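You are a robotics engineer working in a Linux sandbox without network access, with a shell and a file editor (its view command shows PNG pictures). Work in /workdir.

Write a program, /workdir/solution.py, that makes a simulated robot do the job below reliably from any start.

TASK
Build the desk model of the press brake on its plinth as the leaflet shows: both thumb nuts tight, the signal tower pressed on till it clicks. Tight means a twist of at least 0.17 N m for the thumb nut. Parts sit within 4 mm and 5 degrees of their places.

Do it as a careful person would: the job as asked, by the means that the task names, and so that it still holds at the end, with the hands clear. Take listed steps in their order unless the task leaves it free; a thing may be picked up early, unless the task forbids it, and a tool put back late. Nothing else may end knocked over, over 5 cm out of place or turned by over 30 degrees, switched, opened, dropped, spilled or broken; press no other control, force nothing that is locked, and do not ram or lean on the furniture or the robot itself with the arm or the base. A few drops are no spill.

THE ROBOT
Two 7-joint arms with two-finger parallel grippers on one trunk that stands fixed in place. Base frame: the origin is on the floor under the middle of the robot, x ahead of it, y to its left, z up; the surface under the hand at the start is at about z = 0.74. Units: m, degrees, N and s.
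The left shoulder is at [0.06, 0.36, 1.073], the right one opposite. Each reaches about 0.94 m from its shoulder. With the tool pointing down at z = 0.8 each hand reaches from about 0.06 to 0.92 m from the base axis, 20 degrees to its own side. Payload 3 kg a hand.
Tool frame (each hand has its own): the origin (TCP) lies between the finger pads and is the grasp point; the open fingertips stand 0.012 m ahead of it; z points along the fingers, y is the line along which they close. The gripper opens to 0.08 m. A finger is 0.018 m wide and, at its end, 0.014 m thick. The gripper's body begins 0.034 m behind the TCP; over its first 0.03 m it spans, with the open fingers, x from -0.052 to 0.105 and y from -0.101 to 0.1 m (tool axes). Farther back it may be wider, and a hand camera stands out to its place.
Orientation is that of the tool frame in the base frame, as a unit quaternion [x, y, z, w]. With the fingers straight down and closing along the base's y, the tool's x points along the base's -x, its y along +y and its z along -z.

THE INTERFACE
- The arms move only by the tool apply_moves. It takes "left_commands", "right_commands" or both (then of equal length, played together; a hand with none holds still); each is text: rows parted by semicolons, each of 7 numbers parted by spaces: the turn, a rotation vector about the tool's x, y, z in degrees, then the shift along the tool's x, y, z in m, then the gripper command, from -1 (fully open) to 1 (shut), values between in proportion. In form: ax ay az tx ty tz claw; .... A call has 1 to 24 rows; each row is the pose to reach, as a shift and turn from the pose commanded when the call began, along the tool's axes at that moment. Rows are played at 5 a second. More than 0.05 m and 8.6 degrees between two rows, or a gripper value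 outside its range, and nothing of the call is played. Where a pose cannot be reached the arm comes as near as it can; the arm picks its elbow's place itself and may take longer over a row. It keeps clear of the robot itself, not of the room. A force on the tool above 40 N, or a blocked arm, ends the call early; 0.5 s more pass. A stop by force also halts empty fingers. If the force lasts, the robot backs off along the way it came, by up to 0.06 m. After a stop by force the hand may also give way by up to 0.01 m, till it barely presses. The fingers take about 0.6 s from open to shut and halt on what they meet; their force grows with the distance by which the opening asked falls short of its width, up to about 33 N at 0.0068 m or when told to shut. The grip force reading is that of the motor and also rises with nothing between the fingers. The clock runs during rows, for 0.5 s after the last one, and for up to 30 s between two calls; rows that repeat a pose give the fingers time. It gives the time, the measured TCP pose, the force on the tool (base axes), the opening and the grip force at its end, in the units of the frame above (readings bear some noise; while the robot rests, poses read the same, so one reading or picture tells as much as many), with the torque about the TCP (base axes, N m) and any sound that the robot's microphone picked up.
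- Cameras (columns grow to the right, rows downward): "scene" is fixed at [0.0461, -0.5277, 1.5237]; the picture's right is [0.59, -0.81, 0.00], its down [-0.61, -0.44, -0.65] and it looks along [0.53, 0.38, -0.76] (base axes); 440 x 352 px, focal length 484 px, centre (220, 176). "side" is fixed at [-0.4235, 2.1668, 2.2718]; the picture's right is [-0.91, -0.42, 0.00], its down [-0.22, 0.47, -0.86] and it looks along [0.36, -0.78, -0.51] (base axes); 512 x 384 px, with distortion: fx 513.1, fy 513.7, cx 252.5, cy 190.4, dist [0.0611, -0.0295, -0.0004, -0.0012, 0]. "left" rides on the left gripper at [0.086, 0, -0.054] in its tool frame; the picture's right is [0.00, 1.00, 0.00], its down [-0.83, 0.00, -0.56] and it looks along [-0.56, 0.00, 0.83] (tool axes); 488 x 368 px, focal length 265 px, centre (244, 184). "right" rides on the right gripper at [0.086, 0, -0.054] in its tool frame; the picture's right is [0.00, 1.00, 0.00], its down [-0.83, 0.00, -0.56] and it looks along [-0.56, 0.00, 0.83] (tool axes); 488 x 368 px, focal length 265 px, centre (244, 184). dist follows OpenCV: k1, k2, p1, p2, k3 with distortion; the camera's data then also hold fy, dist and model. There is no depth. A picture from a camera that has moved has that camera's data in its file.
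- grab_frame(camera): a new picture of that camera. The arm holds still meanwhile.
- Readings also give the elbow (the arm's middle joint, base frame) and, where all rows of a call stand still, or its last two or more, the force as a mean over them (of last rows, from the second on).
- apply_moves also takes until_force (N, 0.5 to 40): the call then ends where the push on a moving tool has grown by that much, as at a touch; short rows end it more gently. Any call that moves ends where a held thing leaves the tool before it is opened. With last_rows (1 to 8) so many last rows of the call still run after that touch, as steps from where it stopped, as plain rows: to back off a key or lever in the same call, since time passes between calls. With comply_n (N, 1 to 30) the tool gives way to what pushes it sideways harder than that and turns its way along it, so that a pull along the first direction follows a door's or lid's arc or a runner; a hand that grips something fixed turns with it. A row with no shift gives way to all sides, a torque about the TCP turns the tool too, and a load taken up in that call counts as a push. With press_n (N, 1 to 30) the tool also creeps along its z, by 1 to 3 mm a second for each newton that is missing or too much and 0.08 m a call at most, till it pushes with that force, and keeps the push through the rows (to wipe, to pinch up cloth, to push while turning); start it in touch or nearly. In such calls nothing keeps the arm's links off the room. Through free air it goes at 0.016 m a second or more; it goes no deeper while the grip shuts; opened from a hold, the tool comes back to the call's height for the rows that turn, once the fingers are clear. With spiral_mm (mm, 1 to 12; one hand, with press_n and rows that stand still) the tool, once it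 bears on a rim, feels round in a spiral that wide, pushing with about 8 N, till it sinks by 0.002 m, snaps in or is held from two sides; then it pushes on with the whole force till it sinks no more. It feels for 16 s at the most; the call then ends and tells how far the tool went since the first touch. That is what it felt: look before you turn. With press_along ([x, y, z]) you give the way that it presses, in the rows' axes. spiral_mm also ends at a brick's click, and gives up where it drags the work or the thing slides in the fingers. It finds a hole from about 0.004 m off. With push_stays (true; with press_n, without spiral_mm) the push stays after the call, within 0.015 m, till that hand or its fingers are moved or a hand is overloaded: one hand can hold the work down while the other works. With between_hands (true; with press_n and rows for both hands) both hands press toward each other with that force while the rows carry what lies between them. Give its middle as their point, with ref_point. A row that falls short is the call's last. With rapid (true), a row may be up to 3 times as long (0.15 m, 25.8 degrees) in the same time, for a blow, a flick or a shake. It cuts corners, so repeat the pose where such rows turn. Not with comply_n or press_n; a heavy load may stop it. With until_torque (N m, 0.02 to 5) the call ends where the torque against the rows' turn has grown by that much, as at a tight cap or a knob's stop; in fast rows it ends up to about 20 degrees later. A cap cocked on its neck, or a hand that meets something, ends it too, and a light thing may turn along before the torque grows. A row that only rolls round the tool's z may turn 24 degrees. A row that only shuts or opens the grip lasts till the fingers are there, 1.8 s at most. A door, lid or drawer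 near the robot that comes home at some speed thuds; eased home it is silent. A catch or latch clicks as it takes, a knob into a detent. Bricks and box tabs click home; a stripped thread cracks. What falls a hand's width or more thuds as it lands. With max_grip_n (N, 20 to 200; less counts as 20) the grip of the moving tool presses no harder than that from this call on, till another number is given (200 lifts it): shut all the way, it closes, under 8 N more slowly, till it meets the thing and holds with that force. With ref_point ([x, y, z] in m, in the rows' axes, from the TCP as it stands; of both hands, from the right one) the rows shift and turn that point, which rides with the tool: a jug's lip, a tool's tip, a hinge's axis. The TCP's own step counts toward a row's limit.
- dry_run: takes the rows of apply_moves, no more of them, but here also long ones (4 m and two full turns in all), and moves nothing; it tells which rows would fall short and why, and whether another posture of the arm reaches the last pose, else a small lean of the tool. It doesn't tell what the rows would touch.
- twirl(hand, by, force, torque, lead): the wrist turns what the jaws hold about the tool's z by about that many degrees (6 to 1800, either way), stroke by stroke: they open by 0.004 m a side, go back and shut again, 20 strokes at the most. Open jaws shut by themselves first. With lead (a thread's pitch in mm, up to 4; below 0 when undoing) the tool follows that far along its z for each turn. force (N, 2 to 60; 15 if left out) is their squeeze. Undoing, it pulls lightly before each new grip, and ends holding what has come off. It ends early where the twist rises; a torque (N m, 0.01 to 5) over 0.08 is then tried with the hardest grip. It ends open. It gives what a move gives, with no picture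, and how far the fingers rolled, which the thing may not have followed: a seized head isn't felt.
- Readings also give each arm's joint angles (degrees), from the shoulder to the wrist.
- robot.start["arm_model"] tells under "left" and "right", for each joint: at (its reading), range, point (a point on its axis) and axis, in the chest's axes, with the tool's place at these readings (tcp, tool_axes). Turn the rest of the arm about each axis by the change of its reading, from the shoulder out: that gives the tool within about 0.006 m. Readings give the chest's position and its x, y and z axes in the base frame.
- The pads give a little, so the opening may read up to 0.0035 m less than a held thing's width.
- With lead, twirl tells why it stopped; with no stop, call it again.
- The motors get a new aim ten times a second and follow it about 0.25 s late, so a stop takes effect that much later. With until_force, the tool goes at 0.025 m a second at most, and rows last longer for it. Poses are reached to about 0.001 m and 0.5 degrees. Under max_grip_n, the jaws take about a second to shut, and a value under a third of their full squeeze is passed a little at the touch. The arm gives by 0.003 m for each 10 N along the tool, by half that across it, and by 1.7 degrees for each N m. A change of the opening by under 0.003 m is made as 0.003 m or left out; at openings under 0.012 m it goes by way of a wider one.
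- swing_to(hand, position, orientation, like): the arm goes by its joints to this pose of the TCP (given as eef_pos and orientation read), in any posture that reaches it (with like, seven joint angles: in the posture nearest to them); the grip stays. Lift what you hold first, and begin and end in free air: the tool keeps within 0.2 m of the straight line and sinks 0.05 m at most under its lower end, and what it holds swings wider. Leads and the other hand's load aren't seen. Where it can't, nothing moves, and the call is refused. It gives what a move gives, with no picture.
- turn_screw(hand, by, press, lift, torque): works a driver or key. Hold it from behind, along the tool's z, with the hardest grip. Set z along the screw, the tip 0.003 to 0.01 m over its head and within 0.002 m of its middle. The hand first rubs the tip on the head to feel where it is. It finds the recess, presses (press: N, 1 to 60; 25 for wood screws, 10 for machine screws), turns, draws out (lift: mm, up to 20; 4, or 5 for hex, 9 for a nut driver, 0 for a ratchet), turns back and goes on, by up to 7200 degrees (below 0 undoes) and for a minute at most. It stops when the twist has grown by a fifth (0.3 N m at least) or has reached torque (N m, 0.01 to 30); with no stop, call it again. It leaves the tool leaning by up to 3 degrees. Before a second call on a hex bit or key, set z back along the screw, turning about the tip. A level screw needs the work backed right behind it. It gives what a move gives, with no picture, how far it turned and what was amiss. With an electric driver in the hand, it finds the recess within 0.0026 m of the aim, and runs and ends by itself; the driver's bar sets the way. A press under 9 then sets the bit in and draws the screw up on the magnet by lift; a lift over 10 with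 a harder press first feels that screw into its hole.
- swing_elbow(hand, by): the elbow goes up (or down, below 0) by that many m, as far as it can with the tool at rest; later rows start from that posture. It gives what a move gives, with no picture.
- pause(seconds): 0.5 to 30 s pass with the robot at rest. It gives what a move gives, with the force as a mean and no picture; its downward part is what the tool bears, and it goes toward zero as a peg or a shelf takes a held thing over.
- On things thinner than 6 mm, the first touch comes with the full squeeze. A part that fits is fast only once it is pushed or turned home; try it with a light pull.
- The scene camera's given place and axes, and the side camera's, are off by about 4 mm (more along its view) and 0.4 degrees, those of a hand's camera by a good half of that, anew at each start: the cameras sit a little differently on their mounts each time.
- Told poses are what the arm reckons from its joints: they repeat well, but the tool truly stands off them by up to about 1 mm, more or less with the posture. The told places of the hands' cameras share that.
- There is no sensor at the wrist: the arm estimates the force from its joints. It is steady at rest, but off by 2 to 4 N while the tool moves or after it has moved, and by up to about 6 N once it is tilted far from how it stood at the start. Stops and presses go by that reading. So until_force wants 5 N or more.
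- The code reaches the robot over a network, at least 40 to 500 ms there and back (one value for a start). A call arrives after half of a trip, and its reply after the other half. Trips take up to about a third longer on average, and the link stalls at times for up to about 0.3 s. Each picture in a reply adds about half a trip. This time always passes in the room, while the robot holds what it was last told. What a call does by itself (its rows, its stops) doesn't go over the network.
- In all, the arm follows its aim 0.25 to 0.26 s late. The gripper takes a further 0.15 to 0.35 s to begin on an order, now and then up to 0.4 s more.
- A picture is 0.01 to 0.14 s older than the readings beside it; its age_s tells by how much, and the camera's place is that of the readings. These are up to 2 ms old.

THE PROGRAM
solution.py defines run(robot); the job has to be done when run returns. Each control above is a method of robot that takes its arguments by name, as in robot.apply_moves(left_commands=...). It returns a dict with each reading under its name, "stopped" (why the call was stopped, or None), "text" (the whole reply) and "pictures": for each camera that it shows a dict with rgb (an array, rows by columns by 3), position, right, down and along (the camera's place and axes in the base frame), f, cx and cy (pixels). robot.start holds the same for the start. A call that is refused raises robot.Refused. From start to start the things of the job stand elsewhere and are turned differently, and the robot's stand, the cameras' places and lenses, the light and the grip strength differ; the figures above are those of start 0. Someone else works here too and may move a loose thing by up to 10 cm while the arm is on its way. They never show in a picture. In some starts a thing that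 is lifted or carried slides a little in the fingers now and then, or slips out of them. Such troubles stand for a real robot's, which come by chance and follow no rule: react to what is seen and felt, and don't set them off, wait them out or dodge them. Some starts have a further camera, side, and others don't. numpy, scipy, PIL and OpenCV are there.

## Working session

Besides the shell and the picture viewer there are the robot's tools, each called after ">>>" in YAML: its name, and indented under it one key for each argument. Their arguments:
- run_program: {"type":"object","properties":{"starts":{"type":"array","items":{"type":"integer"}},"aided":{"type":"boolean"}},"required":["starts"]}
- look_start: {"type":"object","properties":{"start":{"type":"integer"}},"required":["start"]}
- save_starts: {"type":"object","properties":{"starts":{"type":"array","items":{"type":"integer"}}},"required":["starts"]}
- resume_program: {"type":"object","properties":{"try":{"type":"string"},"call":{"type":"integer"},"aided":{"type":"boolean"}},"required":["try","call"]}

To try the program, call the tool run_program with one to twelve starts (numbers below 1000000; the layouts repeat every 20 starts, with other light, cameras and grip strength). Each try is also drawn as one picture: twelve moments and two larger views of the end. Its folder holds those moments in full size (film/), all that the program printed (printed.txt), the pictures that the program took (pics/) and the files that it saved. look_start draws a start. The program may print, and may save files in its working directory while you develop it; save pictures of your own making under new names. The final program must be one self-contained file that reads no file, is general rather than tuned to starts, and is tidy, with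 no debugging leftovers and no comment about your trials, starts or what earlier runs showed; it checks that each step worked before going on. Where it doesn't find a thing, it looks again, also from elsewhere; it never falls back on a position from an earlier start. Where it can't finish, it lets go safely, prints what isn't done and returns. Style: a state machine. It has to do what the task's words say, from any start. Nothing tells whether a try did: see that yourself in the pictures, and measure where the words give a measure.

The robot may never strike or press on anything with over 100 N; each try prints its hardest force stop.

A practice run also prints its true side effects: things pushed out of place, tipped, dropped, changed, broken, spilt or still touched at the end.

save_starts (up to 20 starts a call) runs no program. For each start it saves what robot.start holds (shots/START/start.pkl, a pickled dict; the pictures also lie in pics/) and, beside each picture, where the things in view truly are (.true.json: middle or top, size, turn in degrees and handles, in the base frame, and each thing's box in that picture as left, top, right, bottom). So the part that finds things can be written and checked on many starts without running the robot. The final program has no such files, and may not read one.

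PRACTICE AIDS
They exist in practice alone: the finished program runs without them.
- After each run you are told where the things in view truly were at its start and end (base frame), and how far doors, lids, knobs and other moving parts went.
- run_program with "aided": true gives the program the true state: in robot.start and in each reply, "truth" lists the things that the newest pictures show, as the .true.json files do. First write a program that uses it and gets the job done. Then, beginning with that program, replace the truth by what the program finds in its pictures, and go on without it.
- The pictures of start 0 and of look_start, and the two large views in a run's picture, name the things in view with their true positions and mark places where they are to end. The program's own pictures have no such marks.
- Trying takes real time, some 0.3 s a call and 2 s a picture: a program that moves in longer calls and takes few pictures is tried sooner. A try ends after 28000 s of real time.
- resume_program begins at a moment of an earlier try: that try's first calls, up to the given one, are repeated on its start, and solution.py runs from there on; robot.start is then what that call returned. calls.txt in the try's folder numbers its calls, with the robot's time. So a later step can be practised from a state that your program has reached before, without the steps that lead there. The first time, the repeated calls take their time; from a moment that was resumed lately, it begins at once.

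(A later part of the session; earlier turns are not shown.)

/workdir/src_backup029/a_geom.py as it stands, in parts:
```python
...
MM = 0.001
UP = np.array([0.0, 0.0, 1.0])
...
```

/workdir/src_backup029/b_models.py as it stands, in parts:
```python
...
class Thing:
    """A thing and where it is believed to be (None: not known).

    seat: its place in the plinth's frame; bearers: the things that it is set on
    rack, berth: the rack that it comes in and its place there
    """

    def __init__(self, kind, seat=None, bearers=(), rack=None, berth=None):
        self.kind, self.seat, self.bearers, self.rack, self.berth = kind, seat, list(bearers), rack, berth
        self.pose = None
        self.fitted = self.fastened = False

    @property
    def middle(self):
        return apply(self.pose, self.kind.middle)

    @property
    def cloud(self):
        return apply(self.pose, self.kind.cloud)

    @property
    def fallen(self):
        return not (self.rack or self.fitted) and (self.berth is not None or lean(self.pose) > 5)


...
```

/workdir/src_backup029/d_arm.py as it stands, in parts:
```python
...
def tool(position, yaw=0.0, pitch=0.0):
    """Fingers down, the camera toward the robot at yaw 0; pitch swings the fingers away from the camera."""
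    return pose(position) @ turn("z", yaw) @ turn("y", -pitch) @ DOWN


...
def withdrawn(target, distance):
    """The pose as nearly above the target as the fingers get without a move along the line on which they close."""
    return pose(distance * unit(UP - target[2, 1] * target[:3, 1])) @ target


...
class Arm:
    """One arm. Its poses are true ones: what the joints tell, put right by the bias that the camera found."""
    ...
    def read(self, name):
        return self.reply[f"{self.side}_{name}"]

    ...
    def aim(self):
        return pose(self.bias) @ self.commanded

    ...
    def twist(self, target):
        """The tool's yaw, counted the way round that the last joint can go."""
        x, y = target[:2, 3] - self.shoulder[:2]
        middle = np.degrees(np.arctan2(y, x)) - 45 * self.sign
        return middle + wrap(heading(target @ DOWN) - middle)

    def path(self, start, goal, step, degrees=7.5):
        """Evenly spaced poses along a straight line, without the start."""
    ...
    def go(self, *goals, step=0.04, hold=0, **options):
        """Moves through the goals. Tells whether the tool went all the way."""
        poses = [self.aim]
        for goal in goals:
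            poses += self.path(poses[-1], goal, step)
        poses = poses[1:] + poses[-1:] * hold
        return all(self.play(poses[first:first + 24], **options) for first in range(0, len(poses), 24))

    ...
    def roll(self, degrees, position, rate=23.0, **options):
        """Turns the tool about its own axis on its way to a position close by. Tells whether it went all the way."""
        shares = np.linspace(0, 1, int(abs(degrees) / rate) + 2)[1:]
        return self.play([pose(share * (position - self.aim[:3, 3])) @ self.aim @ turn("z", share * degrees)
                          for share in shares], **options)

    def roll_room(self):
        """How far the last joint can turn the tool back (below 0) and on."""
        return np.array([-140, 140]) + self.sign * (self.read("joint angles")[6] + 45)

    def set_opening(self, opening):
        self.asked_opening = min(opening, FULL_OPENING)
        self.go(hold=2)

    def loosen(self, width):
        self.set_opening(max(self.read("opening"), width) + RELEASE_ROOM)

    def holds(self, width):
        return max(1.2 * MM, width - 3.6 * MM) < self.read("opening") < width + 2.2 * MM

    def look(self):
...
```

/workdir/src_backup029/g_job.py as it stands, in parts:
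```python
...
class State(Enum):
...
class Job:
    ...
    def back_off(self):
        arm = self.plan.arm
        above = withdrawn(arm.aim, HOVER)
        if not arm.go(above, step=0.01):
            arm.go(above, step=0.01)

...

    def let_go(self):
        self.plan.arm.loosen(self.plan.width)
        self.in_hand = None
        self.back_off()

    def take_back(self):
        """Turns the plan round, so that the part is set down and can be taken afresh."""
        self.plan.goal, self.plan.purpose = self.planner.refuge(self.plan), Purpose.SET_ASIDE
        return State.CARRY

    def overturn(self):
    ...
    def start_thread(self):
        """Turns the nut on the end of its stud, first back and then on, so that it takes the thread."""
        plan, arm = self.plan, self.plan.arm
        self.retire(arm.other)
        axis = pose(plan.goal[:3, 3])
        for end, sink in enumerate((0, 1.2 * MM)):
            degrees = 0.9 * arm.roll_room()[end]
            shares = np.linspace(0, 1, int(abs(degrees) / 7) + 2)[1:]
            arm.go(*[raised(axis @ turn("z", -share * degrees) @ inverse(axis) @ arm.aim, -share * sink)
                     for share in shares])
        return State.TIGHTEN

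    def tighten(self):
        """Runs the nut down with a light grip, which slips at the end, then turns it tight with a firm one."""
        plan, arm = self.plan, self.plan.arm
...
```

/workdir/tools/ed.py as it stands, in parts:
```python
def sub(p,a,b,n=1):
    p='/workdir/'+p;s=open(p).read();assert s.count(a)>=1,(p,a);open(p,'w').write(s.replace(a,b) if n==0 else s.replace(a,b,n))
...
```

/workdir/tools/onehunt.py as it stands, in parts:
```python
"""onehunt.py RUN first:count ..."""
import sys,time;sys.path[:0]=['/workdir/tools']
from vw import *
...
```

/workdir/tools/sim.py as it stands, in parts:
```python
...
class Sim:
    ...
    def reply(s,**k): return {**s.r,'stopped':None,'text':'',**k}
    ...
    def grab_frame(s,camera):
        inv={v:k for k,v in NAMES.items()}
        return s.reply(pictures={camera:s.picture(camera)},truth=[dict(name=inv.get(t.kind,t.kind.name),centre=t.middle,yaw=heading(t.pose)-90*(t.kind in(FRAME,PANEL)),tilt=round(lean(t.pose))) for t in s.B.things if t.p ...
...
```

View /workdir/view/v.png

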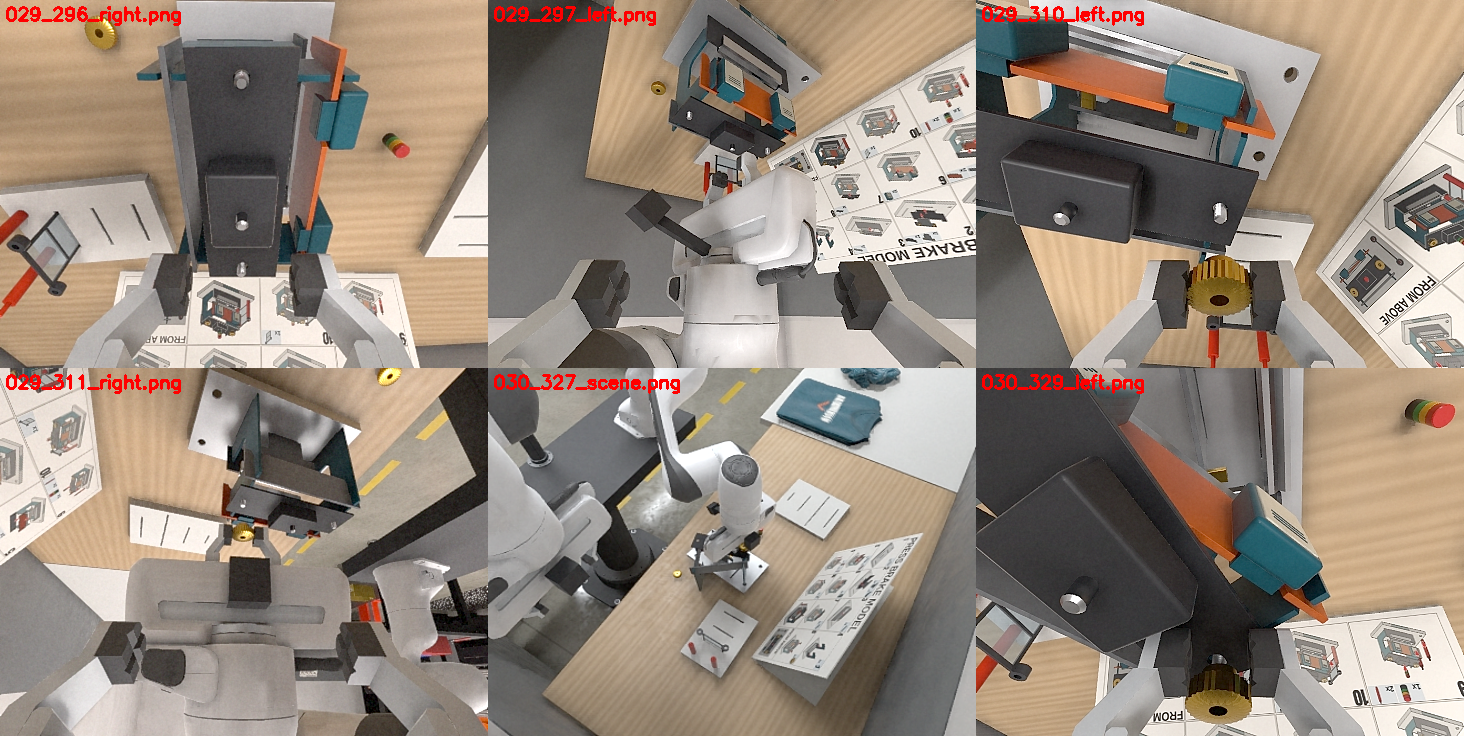

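```bash
cd /workdir && cp solution_029.py solution.py && python - <<'E'
import glob,numpy as np
for d in sorted(glob.glob('runs/029_*'))+sorted(glob.glob('runs/027_*'))[:4]:
    L=[l.split() for l in open(d+'/calls.txt') if l[0].isdigit()];t=np.array([float(l[1]) for l in L]);dt=np.diff(t,prepend=0);k=[l[3][0] for l in L]
    g=[i for i in range(len(L)) if k[i]=='g']+[len(L)]
    for a,b in zip(g,g[1:]):
        if b-a>30 or (d.endswith('282') and b==len(L)): print(d[5:],a,' '.join('%s%.1f'%('e' if k[i]=='s' else '',dt[i]) for i in range(a+1,min(a+21,b))))
E
cat runs/030_start282/pics/329_left.json; grep -n "TIGHTEN" -B22 -A14 runs/028_start262/log.txt | head -60 | cut -c1-220
```

```text
029_start280 285 3.5 1.6 2.6 5.4 5.7 1.6 5.7 2.6 1.8 1.1 1.4 3.1 1.6 3.4 1.6 3.3 1.8 3.3 1.8 3.4
029_start280 352 3.3 1.6 2.4 5.4 5.7 1.6 5.7 2.6 1.8 1.3 1.4 3.3 1.5 3.4 1.8 3.3 1.8 3.3 1.8 3.4
029_start281 275 3.2 1.4 1.9 5.2 5.6 0.9 5.6 2.4 1.6 1.1 1.2 2.9 1.4 3.1 1.4 3.1 1.8 3.2 1.6 3.2
029_start281 351 3.1 1.6 2.2 5.6 1.1 2.2 5.7 3.2 1.6 1.2 1.1 3.0 1.6 3.3 1.4 3.2 1.8 3.1 1.4 3.1
029_start282 269 3.0 1.2 2.4 4.6 4.9 5.4 2.6 2.3 1.2 1.0 2.8 1.2 1.7 1.3 4.7 1.4 2.6 1.5 1.6 4.6
029_start283 334 3.0 1.4 2.1 5.0 3.7 5.4 2.6 1.3 1.0 1.1 3.0 1.4 3.0 1.5 3.0 1.4 3.9 1.4 3.1 1.4
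029_start283 396 2.9 1.4 2.2 3.4 5.5 1.6 5.5 2.3 1.2 1.0 1.1 2.9 1.4 3.8 2.2 3.2 1.4 3.1 1.2 3.0
029_start284 291 3.2 1.4 2.3 3.8 5.6 1.8 5.5 2.6 1.7 1.1 1.2 2.9 1.6 3.2 1.6 3.1 1.6 3.2 1.5 3.3
029_start284 391 3.1 1.4 2.3 3.5 2.6 5.6 2.9 1.5 1.2 1.2 2.9 1.6 3.2 1.5 3.2 1.6 3.2 1.3 3.2 1.4
029_start285 290 3.1 1.6 2.6 3.6 5.6 1.8 5.6 2.4 1.7 1.2 1.2 3.0 1.6 3.2 1.4 3.4 1.6 3.2 1.5 3.2
029_start285 356 3.3 1.4 1.9 5.7 2.4 5.6 3.0 2.0 1.1 1.3 3.0 1.6 3.3 1.6 3.3 1.4 3.3 1.4 3.2 1.6
029_start286 282 3.1 1.2 2.1 3.4 5.4 1.6 5.4 2.2 1.4 0.8 0.9 2.8 1.2 3.0 1.4 3.0 1.4 3.0 1.4 2.9
029_start286 347 2.9 1.4 2.2 3.2 5.5 1.6 5.4 2.1 1.2 1.0 1.0 2.8 1.2 2.9 1.4 3.0 1.2 3.0 1.4 3.0
029_start287 347 2.7 1.4 1.9 4.6 0.8 5.4 3.2 1.1 1.0 0.9 2.8 1.4 2.9 1.2 3.0 1.3 3.0 1.3 3.0 1.2
029_start287 411 2.9 1.2 2.0 5.4 5.4 1.8 5.3 2.1 1.2 0.9 1.0 2.8 1.5 2.9 1.2 3.0 1.3 3.0 1.3 3.0
029_start288 298 3.0 1.4 2.2 3.2 2.2 5.4 2.7 1.6 1.0 0.9 2.8 1.2 2.9 1.2 3.0 1.3 3.0 1.2 2.9 1.2
029_start288 360 2.9 1.4 2.3 3.5 5.4 1.2 5.4 2.1 1.4 1.0 0.9 2.8 1.6 2.9 1.4 3.0 1.3 3.0 1.4 2.9
029_start289 293 2.9 1.4 2.2 3.4 5.3 1.8 5.4 2.3 1.1 1.0 1.0 2.9 1.4 3.0 1.3 3.0 1.4 3.0 1.3 3.0
029_start289 363 3.0 1.2 2.0 3.4 2.2 5.3 2.8 1.4 1.0 0.9 2.8 1.4 3.0 1.3 3.0 1.6 2.9 1.2 3.0 1.4
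029_start290 247 2.9 1.2 2.2 3.2 5.3 1.2 5.4 2.1 2.1 1.0 1.0 2.7 1.2 3.0 1.6 3.1 1.6 3.0 1.3 3.0
029_start290 314 2.7 1.4 2.4 3.4 5.4 1.3 5.4 2.2 1.3 0.8 1.0 2.7 1.6 3.0 1.3 3.0 1.2 2.9 1.2 2.9
029_start291 309 3.2 1.3 1.9 5.2 2.4 5.6 3.0 1.6 1.2 1.2 3.2 1.8 3.2 1.6 3.2 1.4 3.2 1.4 3.2 1.4
029_start291 380 3.1 1.6 2.3 3.6 5.8 1.8 5.6 2.5 1.7 1.2 1.2 2.9 1.6 3.3 1.6 3.2 1.4 3.3 1.4 3.2
027_start231 297 2.9 1.4 2.2 3.6 1.8 5.5 2.8 1.4 1.0 1.1 2.8 1.5 3.0 1.5 3.0 1.5 3.0 1.4 3.1 1.4
027_start231 366 2.7 1.4 2.1 5.1 5.4 1.7 5.5 2.2 1.3 1.0 1.1 2.8 1.5 3.0 1.2 3.1 1.3 3.1 1.5 3.0
027_start232 265 3.2 1.5 2.5 3.8 5.8 1.7 6.0 2.5 1.7 1.3 1.4 3.1 1.6 3.3 1.5 3.4 1.5 3.4 1.6 3.3
027_start232 330 3.1 1.7 2.4 4.0 5.7 2.1 5.7 2.6 1.6 1.3 1.4 3.1 1.7 3.4 1.5 3.3 1.5 3.4 1.5 3.4
027_start233 292 3.1 1.7 2.1 3.9 5.7 1.6 5.7 2.6 1.5 1.3 1.3 3.0 1.7 3.3 1.5 3.2 1.7 3.5 1.8 3.3
027_start233 357 3.3 1.5 2.4 5.7 5.9 2.2 5.7 2.6 1.7 1.3 1.2 3.1 1.5 3.3 1.7 3.3 1.5 3.2 1.7 3.4
{"position": [0.5917, -0.0145, 0.9601], "right": [0.2819, 0.9593, 0.0131], "down": [0.782, -0.2377, 0.5761], "along": [0.5559, -0.1521, -0.8172], "f": 264.9, "cx": 244.0, "cy": 184.0, "age_s": 0.021}890-     align top cover 1 [ 0.    0.18  0.   -0.03  0.   -0.  ] e 0.65 c 0.98 truth-est [ 0.29 -0.2  -0.87] yaw 0 tilt 0
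891-     align side frame 1 [-0.02  0.01 -0.   -0.03  0.    0.  ] e 0.76 c 0.76 truth-est [ 0.32  0.39 -0.86] yaw 0 tilt 0
892-     align side frame 1 [ 0.16 -0.04  0.    0.04  0.    0.  ] e 0.78 c 0.32 truth-est [-0.52  0.48 -0.87] yaw 0 tilt 0
893-     align thumb nut 1 [ 0.18  0.29 -0.06  0.01  0.05 -0.  ] e 0.67 c 0.91 truth-est [ 0.4  -0.35 -0.19] yaw 0 tilt 0
894-     align thumb nut 1 [ 0.22  0.29 -0.11  0.01  0.26 -0.  ] e 0.67 c 0.91 truth-est [ 0.33 -0.35 -0.14] yaw 0 tilt 0
895-     align thumb nut 1 [-0.02  0.05  0.01  0.    0.02  0.  ] e 0.68 c 0.91 truth-est [ 0.35 -0.4  -0.15] yaw 0 tilt 0
896-INSERT thumb nut @362 t=788 cpu=109
897-   #363 791s r  [551.9 -26.3 912.5] F [-1.1 -1.3  0.9] Mz 0.09 o 22.8 g 27
898-        err [ 0.37  0.15 -0.02] q [ 11  22  24 117 -12  44 -26] elb [ 0.24 -0.29  1.34] 
899-   #364 792s r  [551.3 -26.7 908.5] F [ 0.7 -1.5 -0.4] Mz -0.01 o 22.8 g 27
900-        err [-0.23 -0.25 -0.02] q [ 11  22  24 117 -12  44 -26] elb [ 0.24 -0.29  1.34] 
901-   #365 794s r {'until_force': 7} [551.9 -26.6 903.2] F [-1.9 -2.3  1.4] Mz 0.09 o 22.8 g 27 stopped in row 7 (right hand): the force on the tool changed by as much as was asked; the commanded pose now lies on the ro
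902-        err [ 0.37 -0.15  7.68] q [ 11  22  24 117 -13  43 -26] elb [ 0.24 -0.29  1.34] NOT ARRIVED
903-START_THREAD thumb nut @365 t=794 cpu=109
904-   #366 799s l  [ 598.9  389.7 1239.9] F [ 1.3 -1.4  1.6] Mz 0.02 o 79.7 g 0
905-        err [-0.92 -0.12  0.82] q [-18  -4  14  98   1  85  -4] elb [0.12 0.36 1.39] 
906-   #367 804s r  [551.5 -25.3 903.7] F [-1.1 -1.1 -0.1] Mz -0.16 o 23.1 g 27
907-        err [0.27 0.08 0.5 ] q [ -11   30   48  116  -30   47 -157] elb [ 0.27 -0.34  1.32] 
908-   #368 809s r  [551.6 -25.9 903. ] F [-0.6 -0.1  3.6] Mz 0.01 o 23.1 g 27
909-        err [-0.02  0.9   0.55] q [ 15  22  20 117 -11  42  -5] elb [ 0.23 -0.28  1.34] 
910-   #369 812s r  [550.8 -26.5 902.9] F [ 0.5 -1.4  3.1] Mz 0.04 o 23.1 g 27
911-        err [-0.07  0.15  0.78] q [ 25  21  10 118  -5  42  53] elb [ 0.23 -0.27  1.34] 
912:TIGHTEN thumb nut @369 t=812 cpu=109
913-   #370 813s r  [550.7 -26.4 901.7] F [ 0.  -1.4  0.5] Mz 0.05 o 31.1 g 0
914-        err [-0.15  0.21 -0.62] q [ 25  21  10 118  -5  42  53] elb [ 0.23 -0.27  1.34] 
915-   #371 814s r {'until_force': 10} [550.9 -26.6 897. ] F [ 0.8 -2.   1.4] Mz 0.07 o 31.1 g 0
916-        err [-0.47 -0.5  -0.64] q [ 25  21  10 118  -5  41  53] elb [ 0.23 -0.27  1.34] 
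917-   #372 815s r  [551.  -26.6 897.3] F [ 0.9 -2.1  1.3] Mz 0.07 o 31.1 g 0
918-        err [-0.25 -0.38 -0.18] q [ 25  21  10 118  -5  41  53] elb [ 0.23 -0.27  1.34] 
919-   #373 818s r  [551.  -24.9 898.9] F [-1.7 -0.5  1.2] Mz -0.03 o 31.1 g 0
920-        err [-0.37  1.2   0.26] q [ -13   32   50  116  -33   47 -167] elb [ 0.28 -0.35  1.31] 
921-   #374 819s r  [551.3 -26.2 898.7] F [-0.7 -1.8  0.9] Mz -0.02 o 23.8 g 7
922-        err [ 0.03 -0.4  -0.  ] q [ -13   32   50  116  -33   47 -166] elb [ 0.28 -0.35  1.31] 
923-   #375 822s r  [551.8 -26.4 897.7] F [ 0.5 -0.9  0.6] Mz 0.01 o 23.8 g 8
924-        err [ 0.43 -0.3   0.06] q [ 28  21   6 118  -3  41  76] elb [ 0.22 -0.26  1.34] 
925-   #376 823s r  [551.7 -26.4 897.7] F [-0.6 -1.4  0.5] Mz -0.01 o 30.8 g 0
926-        err [ 0.23 -0.23  0.05] q [ 28  21   6 118  -3  41  75] elb [ 0.22 -0.26  1.34] 
--
1052-     align side frame 1 [-0.    0.    0.    0.01 -0.    0.  ] e 0.80 c 0.27 truth-est [-0.16  1.   -1.29] yaw 0 tilt 0
1053-     align thumb nut 1 [ 0.05  0.32  0.58 -0.04 -0.05  0.  ] e 0.67 c 0.86 truth-est [0.3  0.22 0.17] yaw 0 tilt 0
1054-     align thumb nut 1 [-0.02  0.31  0.63 -0.02  0.35  0.  ] e 0.66 c 0.85 truth-est [0.32 0.24 0.12] yaw 0 tilt 0
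1055-     align thumb nut 1 [ 0.32  0.06 -0.19 -0.02 -0.85 -0.  ] e 0.67 c 0.80 truth-est [0.1  0.18 0.3 ] yaw 0 tilt 0
1056-INSERT thumb nut @433 t=940 cpu=113
1057-   #434 943s r  [673.8 -41.3 912.2] F [-0.7 -1.5  0.4] Mz 0.1 o 23.1 g 27
1058-        err [ 0.12  0.12 -0.61] q [21 35  8 92 -6 53 38] elb [ 0.29 -0.26  1.28] 
1059-   #435 944s r  [673.9 -41.1 909.2] F [ 0.6 -2.   0.4] Mz 0.14 o 23.1 g 27
1060-        err [0.22 0.32 0.39] q [21 36  8 92 -5 53 38] elb [ 0.29 -0.26  1.28] 
1061-   #436 947s r {'until_force': 7} [674.7 -41.7 903.7] F [ 1.7 -0.6  0.9] Mz 0.12 o 23.1 g 27 stopped in row 8 (right hand): the force on the tool changed by as much as was asked; the commanded pose now lies on the r
1062-        err [ 1.02 -0.28  7.89] q [21 36  8 92 -5 53 38] elb [ 0.29 -0.26  1.28] NOT ARRIVED
1063-START_THREAD thumb nut @436 t=947 cpu=113
1064-   #437 950s l  [ 600.1  389.3 1239.9] F [ 0.4 -1.   2.5] Mz -0.11 o 79.7 g 0
1065-        err [ 0.28 -0.52  0.82] q [-14  -3  10  98   0  86  -4] elb [0.12 0.36 1.39] 
1066-   #438 955s r  [672.4 -39.8 904. ] F [-1.9 -2.8  0.9] Mz -0.04 o 23.0 g 27
1067-        err [-0.9   0.56  0.3 ] q [  -1   41   36   92  -28   55 -115] elb [ 0.32 -0.32  1.27] 
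1068-   #439 957s r  [672.5 -40.7 904.1] F [-0.8 -3.1  1.3] Mz 0.1 o 22.8 g 27
1069-        err [-0.48  0.14  0.4 ] q [  -6   43   41   92  -33   57 -147] elb [ 0.33 -0.33  1.26] 
1070-   #440 962s r  [674.7 -40.3 903.3] F [0.8 0.  3.8] Mz -0.02 o 22.8 g 27
1071-        err [-0.32  0.81  0.4 ] q [17 36 12 92 -9 52  3] elb [ 0.29 -0.27  1.28] 
1072-   #441 964s r  [674.7 -42.3 903.1] F [1.4 0.  3.2] Mz 0.02 o 22.8 g 27
1073-        err [ 0.14 -0.29  0.5 ] q [25 36  3 93 -2 52 53] elb [ 0.29 -0.25  1.28] 
```

```bash
cd /workdir && cat src/a_geom.py src/b_models.py src/d_arm.py > solution.py && cat >> solution.py <<'E'


def show(robot, tag):
    for cam in ("scene", "left"):
        r = robot.grab_frame(camera=cam)
    print(tag, [(t["name"], t["centre"], t["yaw"], t["tilt"]) for t in r.get("truth", []) if t["name"] in ("thumb nut", "side frame", "top cover")])


def run(robot):
    print(robot.start["text"][:330]); print(robot.start["stopped"])
    arm = Arm(robot, "left")
    arm.asked_opening = 0.0215
    show(robot, "before")
    arm.roll(arm.roll_room()[1], arm.aim[:3, 3] - 0.001 * UP)
    print(arm.reply["text"][:330], arm.reply["stopped"], arm.reply.get("heard"))
    show(robot, "after")
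E
cp solution.py /tmp/probe282.py
```

```text
(no output)
```

>>> resume_program:
  try: "029_start282"
  call: 282
  aided: true

```text
start 282: the program ran to its end; ended at 665 s after 5 calls; force stops 0; side effects: dm cover is still touched; dm nut1 is still touched; dm housing1 does not stay where it was left; picture: runs/031_start282/film.png
truly, at the start (base frame, m): model plinth middle [0.63, -0.026, 0.749], turned 173.0 degrees; model bed middle [0.727, 0.289, 0.772], turned -96.0 degrees; model die middle [0.564, 0.247, 0.748], turned 16.0 degrees; model back gauge middle [0.671, 0.295, 0.774], turned -96.0 degrees; side frame middle [0.726, -0.173, 0.815], turned -90.0 degrees; side frame middle [0.726, -0.223, 0.815], turned -90.0 degrees; tie bar middle [0.777, 0.283, 0.762], turned -96.0 degrees; model ram middle [0.826, 0.278, 0.775], turned -96.0 degrees; drive housing middle [0.611, -0.19, 0.76], turned 116.0 degrees; drive housing middle [0.535, -0.191, 0.76], turned -97.0 degrees; top cover middle [0.558, -0.282, 0.754], turned 175.0 degrees; fence post middle [0.703, -0.312, 0.796], turned -90.0 degrees; fence post middle [0.767, -0.312, 0.796], turned -90.0 degrees; fence panel middle [0.735, -0.27, 0.781], turned -90.0 degrees; thumb nut middle [0.532, -0.141, 0.747], turned 108.0 degrees; thumb nut middle [0.889, -0.307, 0.747], turned -166.0 degrees
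truly, at the end (base frame, m): model plinth middle [0.63, -0.026, 0.749], turned 173.0 degrees; model bed middle [0.619, 0.009, 0.773], turned 173.0 degrees; model die middle [0.619, 0.01, 0.794], turned -7.0 degrees; model back gauge middle [0.614, -0.028, 0.774], turned 173.0 degrees; side frame middle [0.693, -0.039, 0.83], turned -154.0 degrees; side frame middle [0.594, -0.113, 0.813], turned -154.0 degrees; tie bar middle [0.656, -0.109, 0.867], turned -145.0 degrees; model ram middle [0.623, -0.041, 0.855], turned -145.0 degrees; drive housing middle [0.652, -0.013, 0.87], turned -145.0 degrees; drive housing middle [0.585, -0.061, 0.862], turned -145.0 degrees; top cover middle [0.627, -0.056, 0.901], turned -170.0 degrees; fence post middle [0.705, -0.311, 0.796], turned -92.0 degrees; fence post middle [0.769, -0.313, 0.796], turned -92.0 degrees; fence panel middle [0.738, -0.27, 0.781], turned -92.0 degrees; thumb nut middle [0.532, -0.141, 0.747], turned 108.0 degrees; thumb nut middle [0.689, -0.044, 0.909], turned 137.0 degrees
clock: 662.4
left_eef_pos: [0.6752, -0.0429, 0.907]
left_orientation: [-0.422, 0.907, -0.005, 0.007]
left_force: [-0.3, -3.6, 19.9]
left_mean force: [-0.75, -3.49, 19.78]
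left_moment: [0.02, -0.21, -0.1]
left_opening: 0.023
left_grip_force: 6.8
left_joint angles: [41.9, 43.6, -11.7, 79.3, 9.2, 57.1, 78.4]
left_elbow: [0.2771, 0.
None
before [('side frame', [0.686, -0.03, 0.831], -123.0, 5), ('side frame', [0.64, -0.144, 0.813], -123.0, 5), ('top cover', [0.66, -0.093, 0.899], -112.0, 9), ('thumb nut', [0.532, -0.141, 0.747], 108.0, 0), ('thumb nut', [0.682, -0.035, 0.909], -146.0, 5)]
clock: 664.5
left_eef_pos: [0.6749, -0.0399, 0.9076]
left_orientation: [0.153, 0.988, 0.007, 0.008]
left_force: [-2.0, -0.2, 1.1]
left_moment: [0.03, -0.14, -0.22]
left_opening: 0.0216
left_grip_force: 0.0
left_joint angles: [33.0, 42.7, 0.3, 79.6, -1.6, 57.1, 16.5]
left_elbow: [0.2899, 0.21, 1.2491]
right_eef_pos: [0.5991, -0.3 stopped in row 4 (left hand): the held thing left the tool; the commanded pose is now the measured one None
after [('side frame', [0.693, -0.039, 0.83], -154.0, 4), ('side frame', [0.594, -0.113, 0.813], -154.0, 5), ('top cover', [0.627, -0.056, 0.901], -170.0, 6), ('thumb nut', [0.532, -0.141, 0.747], 108.0, 0), ('thumb nut', [0.689, -0.044, 0.909], 137.0, 3)]
```

```bash
cd /workdir && cp solution_029.py solution.py; ls runs/031_start282/film runs/030_start282/film runs/029_start282/film runs/031_start282/pics; python - <<'E'
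import cv2,glob,numpy as np
fs=sorted(glob.glob('runs/031_start282/pics/*.png'))[:4]
ims=[]
for f in fs:
    im=cv2.imread(f)
    if 'scene' in f: im=im[110:250,140:326]
    im=cv2.resize(im,(610,460),interpolation=cv2.INTER_CUBIC);im=(255*np.clip(im/np.percentile(im,99.5),0,1)**.7).astype(np.uint8);cv2.putText(im,f.split('/')[-1],(5,20),0,.6,(0,0,255),2);ims.append(im)
cv2.imwrite('view/v.png',np.vstack([np.hstack(ims[:2]),np.hstack(ims[2:])]))
E
```

```text
runs/029_start282/film:
00_0s.png
01_26s.png
02_67s.png
03_91s.png
04_137s.png
05_180s.png
06_232s.png
07_294s.png
08_371s.png
09_459s.png
10_577s.png
11_682s.png

runs/030_start282/film:
00_0s.png
01_26s.png
02_67s.png
03_91s.png
04_137s.png
05_180s.png
06_232s.png
07_294s.png
08_371s.png
09_459s.png
10_577s.png
11_665s.png

runs/031_start282/film:
00_0s.png
01_26s.png
02_67s.png
03_91s.png
04_137s.png
05_180s.png
06_247s.png
07_313s.png
08_391s.png
09_488s.png
10_610s.png
11_665s.png

runs/031_start282/pics:
326_scene.json
326_scene.png
327_left.json
327_left.png
329_scene.json
329_scene.png
330_left.json
330_left.png
```

View /workdir/view/v.png

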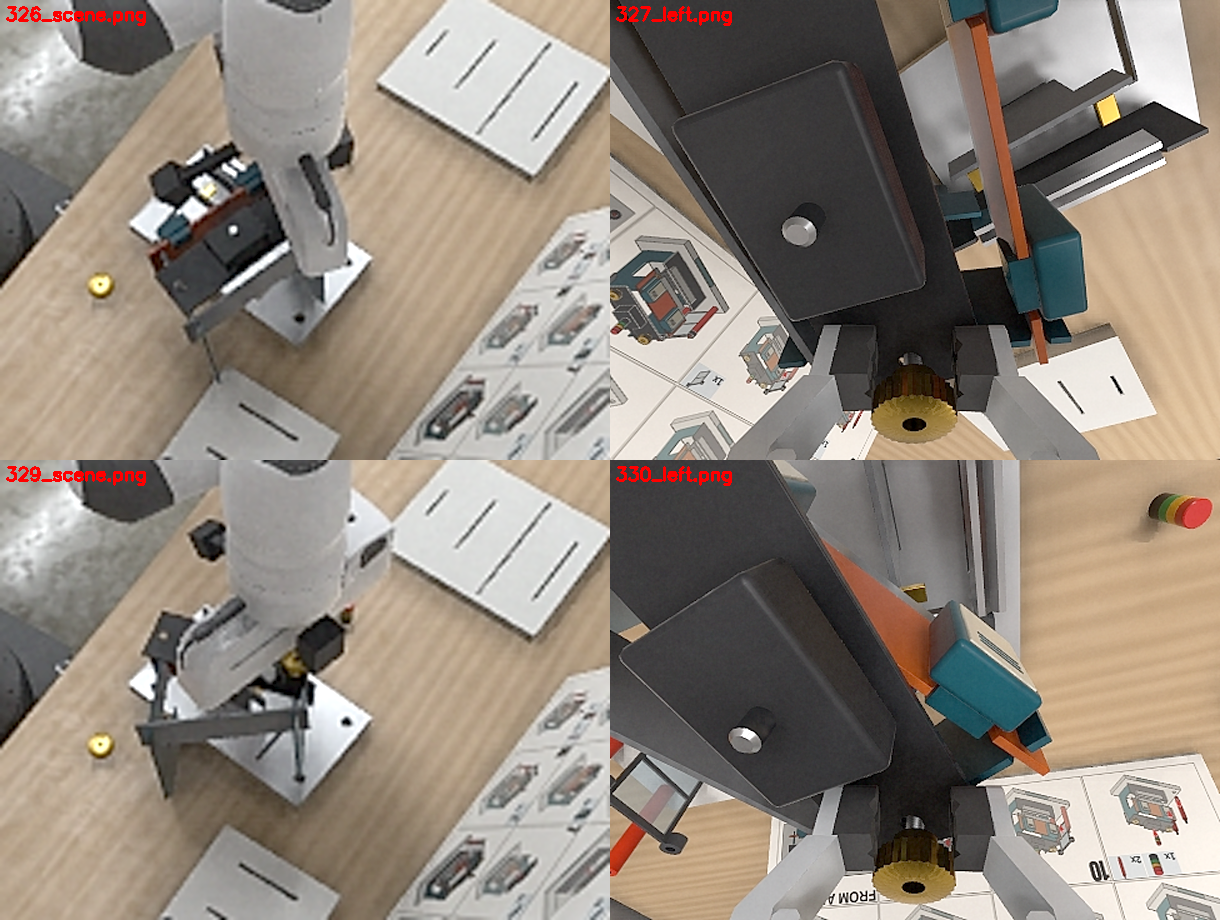

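```bash
cd /workdir && cat src/a_geom.py src/b_models.py src/d_arm.py > solution.py && cat >> solution.py <<'E'


def show(robot, arm, tag):
    print(tag, *[f"{k} {arm.read(k)}" for k in ("eef_pos", "force", "opening", "grip_force", "joint angles")], arm.reply["clock"], arm.reply["stopped"], arm.reply.get("heard"))
    r = robot.grab_frame(camera="left")
    print("   ", [(t["name"][-5:], t["centre"], t["yaw"], t["tilt"]) for t in r.get("truth", []) if t["name"] in ("thumb nut", "side frame", "top cover") and t["centre"][2] > .78])


def run(robot):
    arm = Arm(robot, "left")
    arm.asked_opening = 0
    show(robot, arm, "277")
    robot.grab_frame(camera="scene")
    centre = np.array([0.6747, -0.0415, 0.896])
    arm.set_opening(0.031)
    show(robot, arm, "278")
    arm.go(tool(centre, arm.twist(arm.aim)), step=0.004, until_force=10)
    show(robot, arm, "279")
    arm.set_opening(0.031)
    arm.roll(arm.roll_room()[0], centre + 0.001 * UP)
    show(robot, arm, "281")
E
cp solution.py /tmp/probe277.py
```

```text
(no output)
```

>>> resume_program:
  try: "029_start282"
  call: 277
  aided: true

```text
start 282: the program ran to its end; ended at 662 s after 9 calls; force stops 0; side effects: dm cover is still touched; dm nut1 is still touched; dm tie does not stay where it was left; picture: runs/032_start282/film.png
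truly, at the start (base frame, m): model plinth middle [0.63, -0.026, 0.749], turned 173.0 degrees; model bed middle [0.727, 0.289, 0.772], turned -96.0 degrees; model die middle [0.564, 0.247, 0.748], turned 16.0 degrees; model back gauge middle [0.671, 0.295, 0.774], turned -96.0 degrees; side frame middle [0.726, -0.173, 0.815], turned -90.0 degrees; side frame middle [0.726, -0.223, 0.815], turned -90.0 degrees; tie bar middle [0.777, 0.283, 0.762], turned -96.0 degrees; model ram middle [0.826, 0.278, 0.775], turned -96.0 degrees; drive housing middle [0.611, -0.19, 0.76], turned 116.0 degrees; drive housing middle [0.535, -0.191, 0.76], turned -97.0 degrees; top cover middle [0.558, -0.282, 0.754], turned 175.0 degrees; fence post middle [0.703, -0.312, 0.796], turned -90.0 degrees; fence post middle [0.767, -0.312, 0.796], turned -90.0 degrees; fence panel middle [0.735, -0.27, 0.781], turned -90.0 degrees; thumb nut middle [0.532, -0.141, 0.747], turned 108.0 degrees; thumb nut middle [0.889, -0.307, 0.747], turned -166.0 degrees
truly, at the end (base frame, m): model plinth middle [0.63, -0.026, 0.749], turned 173.0 degrees; model bed middle [0.619, 0.009, 0.773], turned 173.0 degrees; model die middle [0.619, 0.01, 0.794], turned -7.0 degrees; model back gauge middle [0.614, -0.028, 0.774], turned 173.0 degrees; side frame middle [0.689, -0.037, 0.83], turned -158.0 degrees; side frame middle [0.584, -0.1, 0.824], turned -157.0 degrees; tie bar middle [0.655, -0.103, 0.879], turned -147.0 degrees; model ram middle [0.625, -0.033, 0.863], turned -147.0 degrees; drive housing middle [0.658, -0.006, 0.873], turned -147.0 degrees; drive housing middle [0.589, -0.05, 0.877], turned -147.0 degrees; top cover middle [0.644, -0.072, 0.905], turned -147.0 degrees; fence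 post middle [0.703, -0.312, 0.796], turned -90.0 degrees; fence post middle [0.767, -0.312, 0.796], turned -90.0 degrees; fence panel middle [0.735, -0.27, 0.781], turned -90.0 degrees; thumb nut middle [0.532, -0.141, 0.747], turned 108.0 degrees; thumb nut middle [0.698, -0.036, 0.908], turned 149.0 degrees
277 eef_pos [0.6723, -0.0443, 0.8997] force [-5.0, -3.3, 2.8] opening 0.0 grip_force 35.3 joint angles [13.1, 47.7, 28.3, 77.8, -24.0, 60.7, -141.9] 653.9 None None
    [('frame', [0.682, -0.03, 0.82], 173.0, 9), ('frame', [0.558, -0.016, 0.819], 173.0, 8), ('cover', [0.625, -0.017, 0.896], 173.0, 8), ('b nut', [0.689, -0.023, 0.897], -17.0, 9)]
278 eef_pos [0.6716, -0.0458, 0.9033] force [-3.5, -1.5, 3.9] opening 0.0306 grip_force 0.2 joint angles [13.3, 47.5, 28.4, 77.7, -24.0, 61.0, -142.0] 656.5 None None
    [('frame', [0.682, -0.026, 0.823], 173.0, 16), ('frame', [0.559, -0.012, 0.822], 173.0, 14), ('cover', [0.627, -0.002, 0.898], 174.0, 15), ('b nut', [0.691, -0.008, 0.899], -17.0, 17)]
279 eef_pos [0.6731, -0.0445, 0.9039] force [-1.6, -2.4, 0.5] opening 0.031 grip_force 0.0 joint angles [13.3, 47.4, 28.1, 77.8, -24.2, 60.7, -141.5] 657.9 stopped in row 2 (left hand): the force on the tool changed by as much as was asked; the commanded pose now lies on the row's line, as far along as the tool got None
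    [('frame', [0.683, -0.025, 0.823], 173.0, 17), ('frame', [0.559, -0.011, 0.823], 173.0, 15), ('cover', [0.629, -0.001, 0.898], 174.0, 15), ('b nut', [0.692, -0.007, 0.9], -12.0, 17)]
281 eef_pos [0.6763, -0.0433, 0.9064] force [0.6, -2.6, 17.2] opening 0.0313 grip_force 1.7 joint angles [41.9, 43.8, -11.6, 79.1, 9.1, 56.9, 78.1] 662.0 None None
    [('frame', [0.689, -0.037, 0.83], -159.0, 7), ('frame', [0.584, -0.1, 0.824], -157.0, 6), ('cover', [0.644, -0.072, 0.905], -147.0, 2), ('b nut', [0.698, -0.036, 0.908], 149.0, 7)]
```

```bash
cd /workdir && cp solution_029.py solution.py
```

```text
(no output)
```

```bash
cd /workdir && python - <<'E'
import sys;sys.path[:0]=['/workdir/tools']
from ed import *
sub('src/d_arm.py','''    def holds(self, width):
        return max(1.2 * MM, width - 3.6 * MM) < self.read("opening") < width + 2.2 * MM
''','''    @property
    def shut_on_nothing(self):
        return self.read("opening") <= 1.2 * MM

    def holds(self, width):
        return not self.shut_on_nothing and width - 3.6 * MM < self.read("opening") < width + 2.2 * MM
''')
sub('src/g_job.py','''    def let_go(self):
        self.plan.arm.loosen(self.plan.width)
        self.in_hand = None
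        self.back_off()
''','''    def let_go(self):
        """Opens the fingers and backs off. Empty fingers open only once they are clear of what is beside them."""
        arm, self.in_hand = self.plan.arm, None
        if arm.shut_on_nothing:
            self.back_off()
            arm.loosen(self.plan.width)
        else:
            arm.loosen(self.plan.width)
            self.back_off()
''')
sub('src/g_job.py','''                     for share in shares])
        return State.TIGHTEN
''','''                     for share in shares])
            if not arm.holds(plan.width):
                return State.RELEASE
        return State.TIGHTEN
''')
E
cat src/a_geom.py src/b_models.py src/d_arm.py > solution.py && cat >> solution.py <<'E'


def show(robot, arm, tag):
    print(tag, *[f"{k} {arm.read(k)}" for k in ("eef_pos", "force", "opening", "grip_force")], arm.reply["clock"], arm.reply["stopped"], arm.reply.get("heard"))
    r = robot.grab_frame(camera="left")
    print("   ", [(t["name"][-5:], t["centre"], t["yaw"], t["tilt"]) for t in r.get("truth", []) if t["name"] in ("thumb nut", "side frame", "top cover") and t["centre"][2] > .78])


def run(robot):
    arm = Arm(robot, "left")
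    arm.asked_opening = 0
    above = withdrawn(arm.aim, 0.045)
    if not arm.go(above, step=0.01):
        print("stopped", arm.reply["stopped"], arm.read("eef_pos"))
        arm.go(above, step=0.01)
    show(robot, arm, "up")
    arm.loosen(0.024)
    show(robot, arm, "open")
E
cat build.py | head -60
```

```text
"""build.py [final] | [dev] [extra.py ...] [ck=runs/X/ck_N.pkl:STATE]"""
import sys,glob,base64,zlib,re
src='\n\n'.join(open(f).read() for f in sorted(glob.glob('/workdir/src/*.py')))
if 'final' not in sys.argv:
    src+=open('/workdir/dev/hooks.py').read()
    for a in sys.argv[1:]:
        if a.startswith('ck='):
            f,st=a[3:].split(':');src+='_CK = (%s, %r, %r)\n'%(re.search(r'ck_(\d+)',f)[1],base64.b64encode(zlib.compress(open(f,'rb').read())),st)
        elif a.endswith('.py'): src+=open(a).read()
        else: src+=a+'\n'
open('/workdir/solution.py','w').write(src);compile(src,'solution.py','exec');print(len(src.split('\n')),'lines')
```

>>> resume_program:
  try: "029_start282"
  call: 277
  aided: true

```text
start 282: the program ran to its end; ended at 657 s after 4 calls; force stops 0; side effects: none; picture: runs/033_start282/film.png
truly, at the start (base frame, m): model plinth middle [0.63, -0.026, 0.749], turned 173.0 degrees; model bed middle [0.727, 0.289, 0.772], turned -96.0 degrees; model die middle [0.564, 0.247, 0.748], turned 16.0 degrees; model back gauge middle [0.671, 0.295, 0.774], turned -96.0 degrees; side frame middle [0.726, -0.173, 0.815], turned -90.0 degrees; side frame middle [0.726, -0.223, 0.815], turned -90.0 degrees; tie bar middle [0.777, 0.283, 0.762], turned -96.0 degrees; model ram middle [0.826, 0.278, 0.775], turned -96.0 degrees; drive housing middle [0.611, -0.19, 0.76], turned 116.0 degrees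; drive housing middle [0.535, -0.191, 0.76], turned -97.0 degrees; top cover middle [0.558, -0.282, 0.754], turned 175.0 degrees; fence post middle [0.703, -0.312, 0.796], turned -90.0 degrees; fence post middle [0.767, -0.312, 0.796], turned -90.0 degrees; fence panel middle [0.735, -0.27, 0.781], turned -90.0 degrees; thumb nut middle [0.532, -0.141, 0.747], turned 108.0 degrees; thumb nut middle [0.889, -0.307, 0.747], turned -166.0 degrees
truly, at the end (base frame, m): model plinth middle [0.63, -0.026, 0.749], turned 173.0 degrees; model bed middle [0.619, 0.01, 0.773], turned 173.0 degrees; model die middle [0.619, 0.012, 0.794], turned -7.0 degrees; model back gauge middle [0.614, -0.028, 0.774], turned 173.0 degrees; side frame middle [0.68, -0.03, 0.82], turned 173.0 degrees; side frame middle [0.557, -0.016, 0.82], turned 173.0 degrees; tie bar middle [0.617, -0.053, 0.868], turned 174.0 degrees; model ram middle [0.625, 0.02, 0.845], turned 174.0 degrees; drive housing middle [0.667, 0.022, 0.855], turned 174.0 degrees; drive housing middle [0.586, 0.031, 0.856], turned 174.0 degrees; top cover middle [0.624, -0.015, 0.897], turned 174.0 degrees; fence post middle [0.703, -0.312, 0.796], turned -90.0 degrees; fence post middle [0.767, -0.312, 0.796], turned -90.0 degrees; fence panel middle [0.735, -0.27, 0.781], turned -90.0 degrees; thumb nut middle [0.532, -0.141, 0.747], turned 108.0 degrees; thumb nut middle [0.661, 0.011, 0.881], turned -21.0 degrees
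up eef_pos [0.6736, -0.0428, 0.9437] force [0.2, -0.3, -0.8] opening 0.0 grip_force 34.9 655.5 None None
    [('frame', [0.68, -0.03, 0.82], 173.0, 9), ('frame', [0.557, -0.016, 0.82], 173.0, 8), ('cover', [0.624, -0.015, 0.897], 174.0, 9), ('b nut', [0.662, 0.011, 0.881], -21.0, 154)]
open eef_pos [0.6735, -0.0429, 0.9436] force [0.2, -0.2, -0.7] opening 0.0299 grip_force 0.0 657.1 None None
    [('frame', [0.68, -0.03, 0.82], 173.0, 9), ('frame', [0.557, -0.016, 0.82], 173.0, 8), ('cover', [0.624, -0.015, 0.897], 174.0, 8), ('b nut', [0.661, 0.011, 0.881], -21.0, 154)]
```

```bash
cd /workdir && cp solution_029.py solution.py; ls dev; cat dev/debug.py 2>/dev/null | head -120
```

```text
base0.py
cal11.npy
cases_0.pkl
cases_1.pkl
collect1.py
drop.py
drop2.py
drop3.py
exp_posture.py
exp_press.py
hooks.py
kin0.py
```

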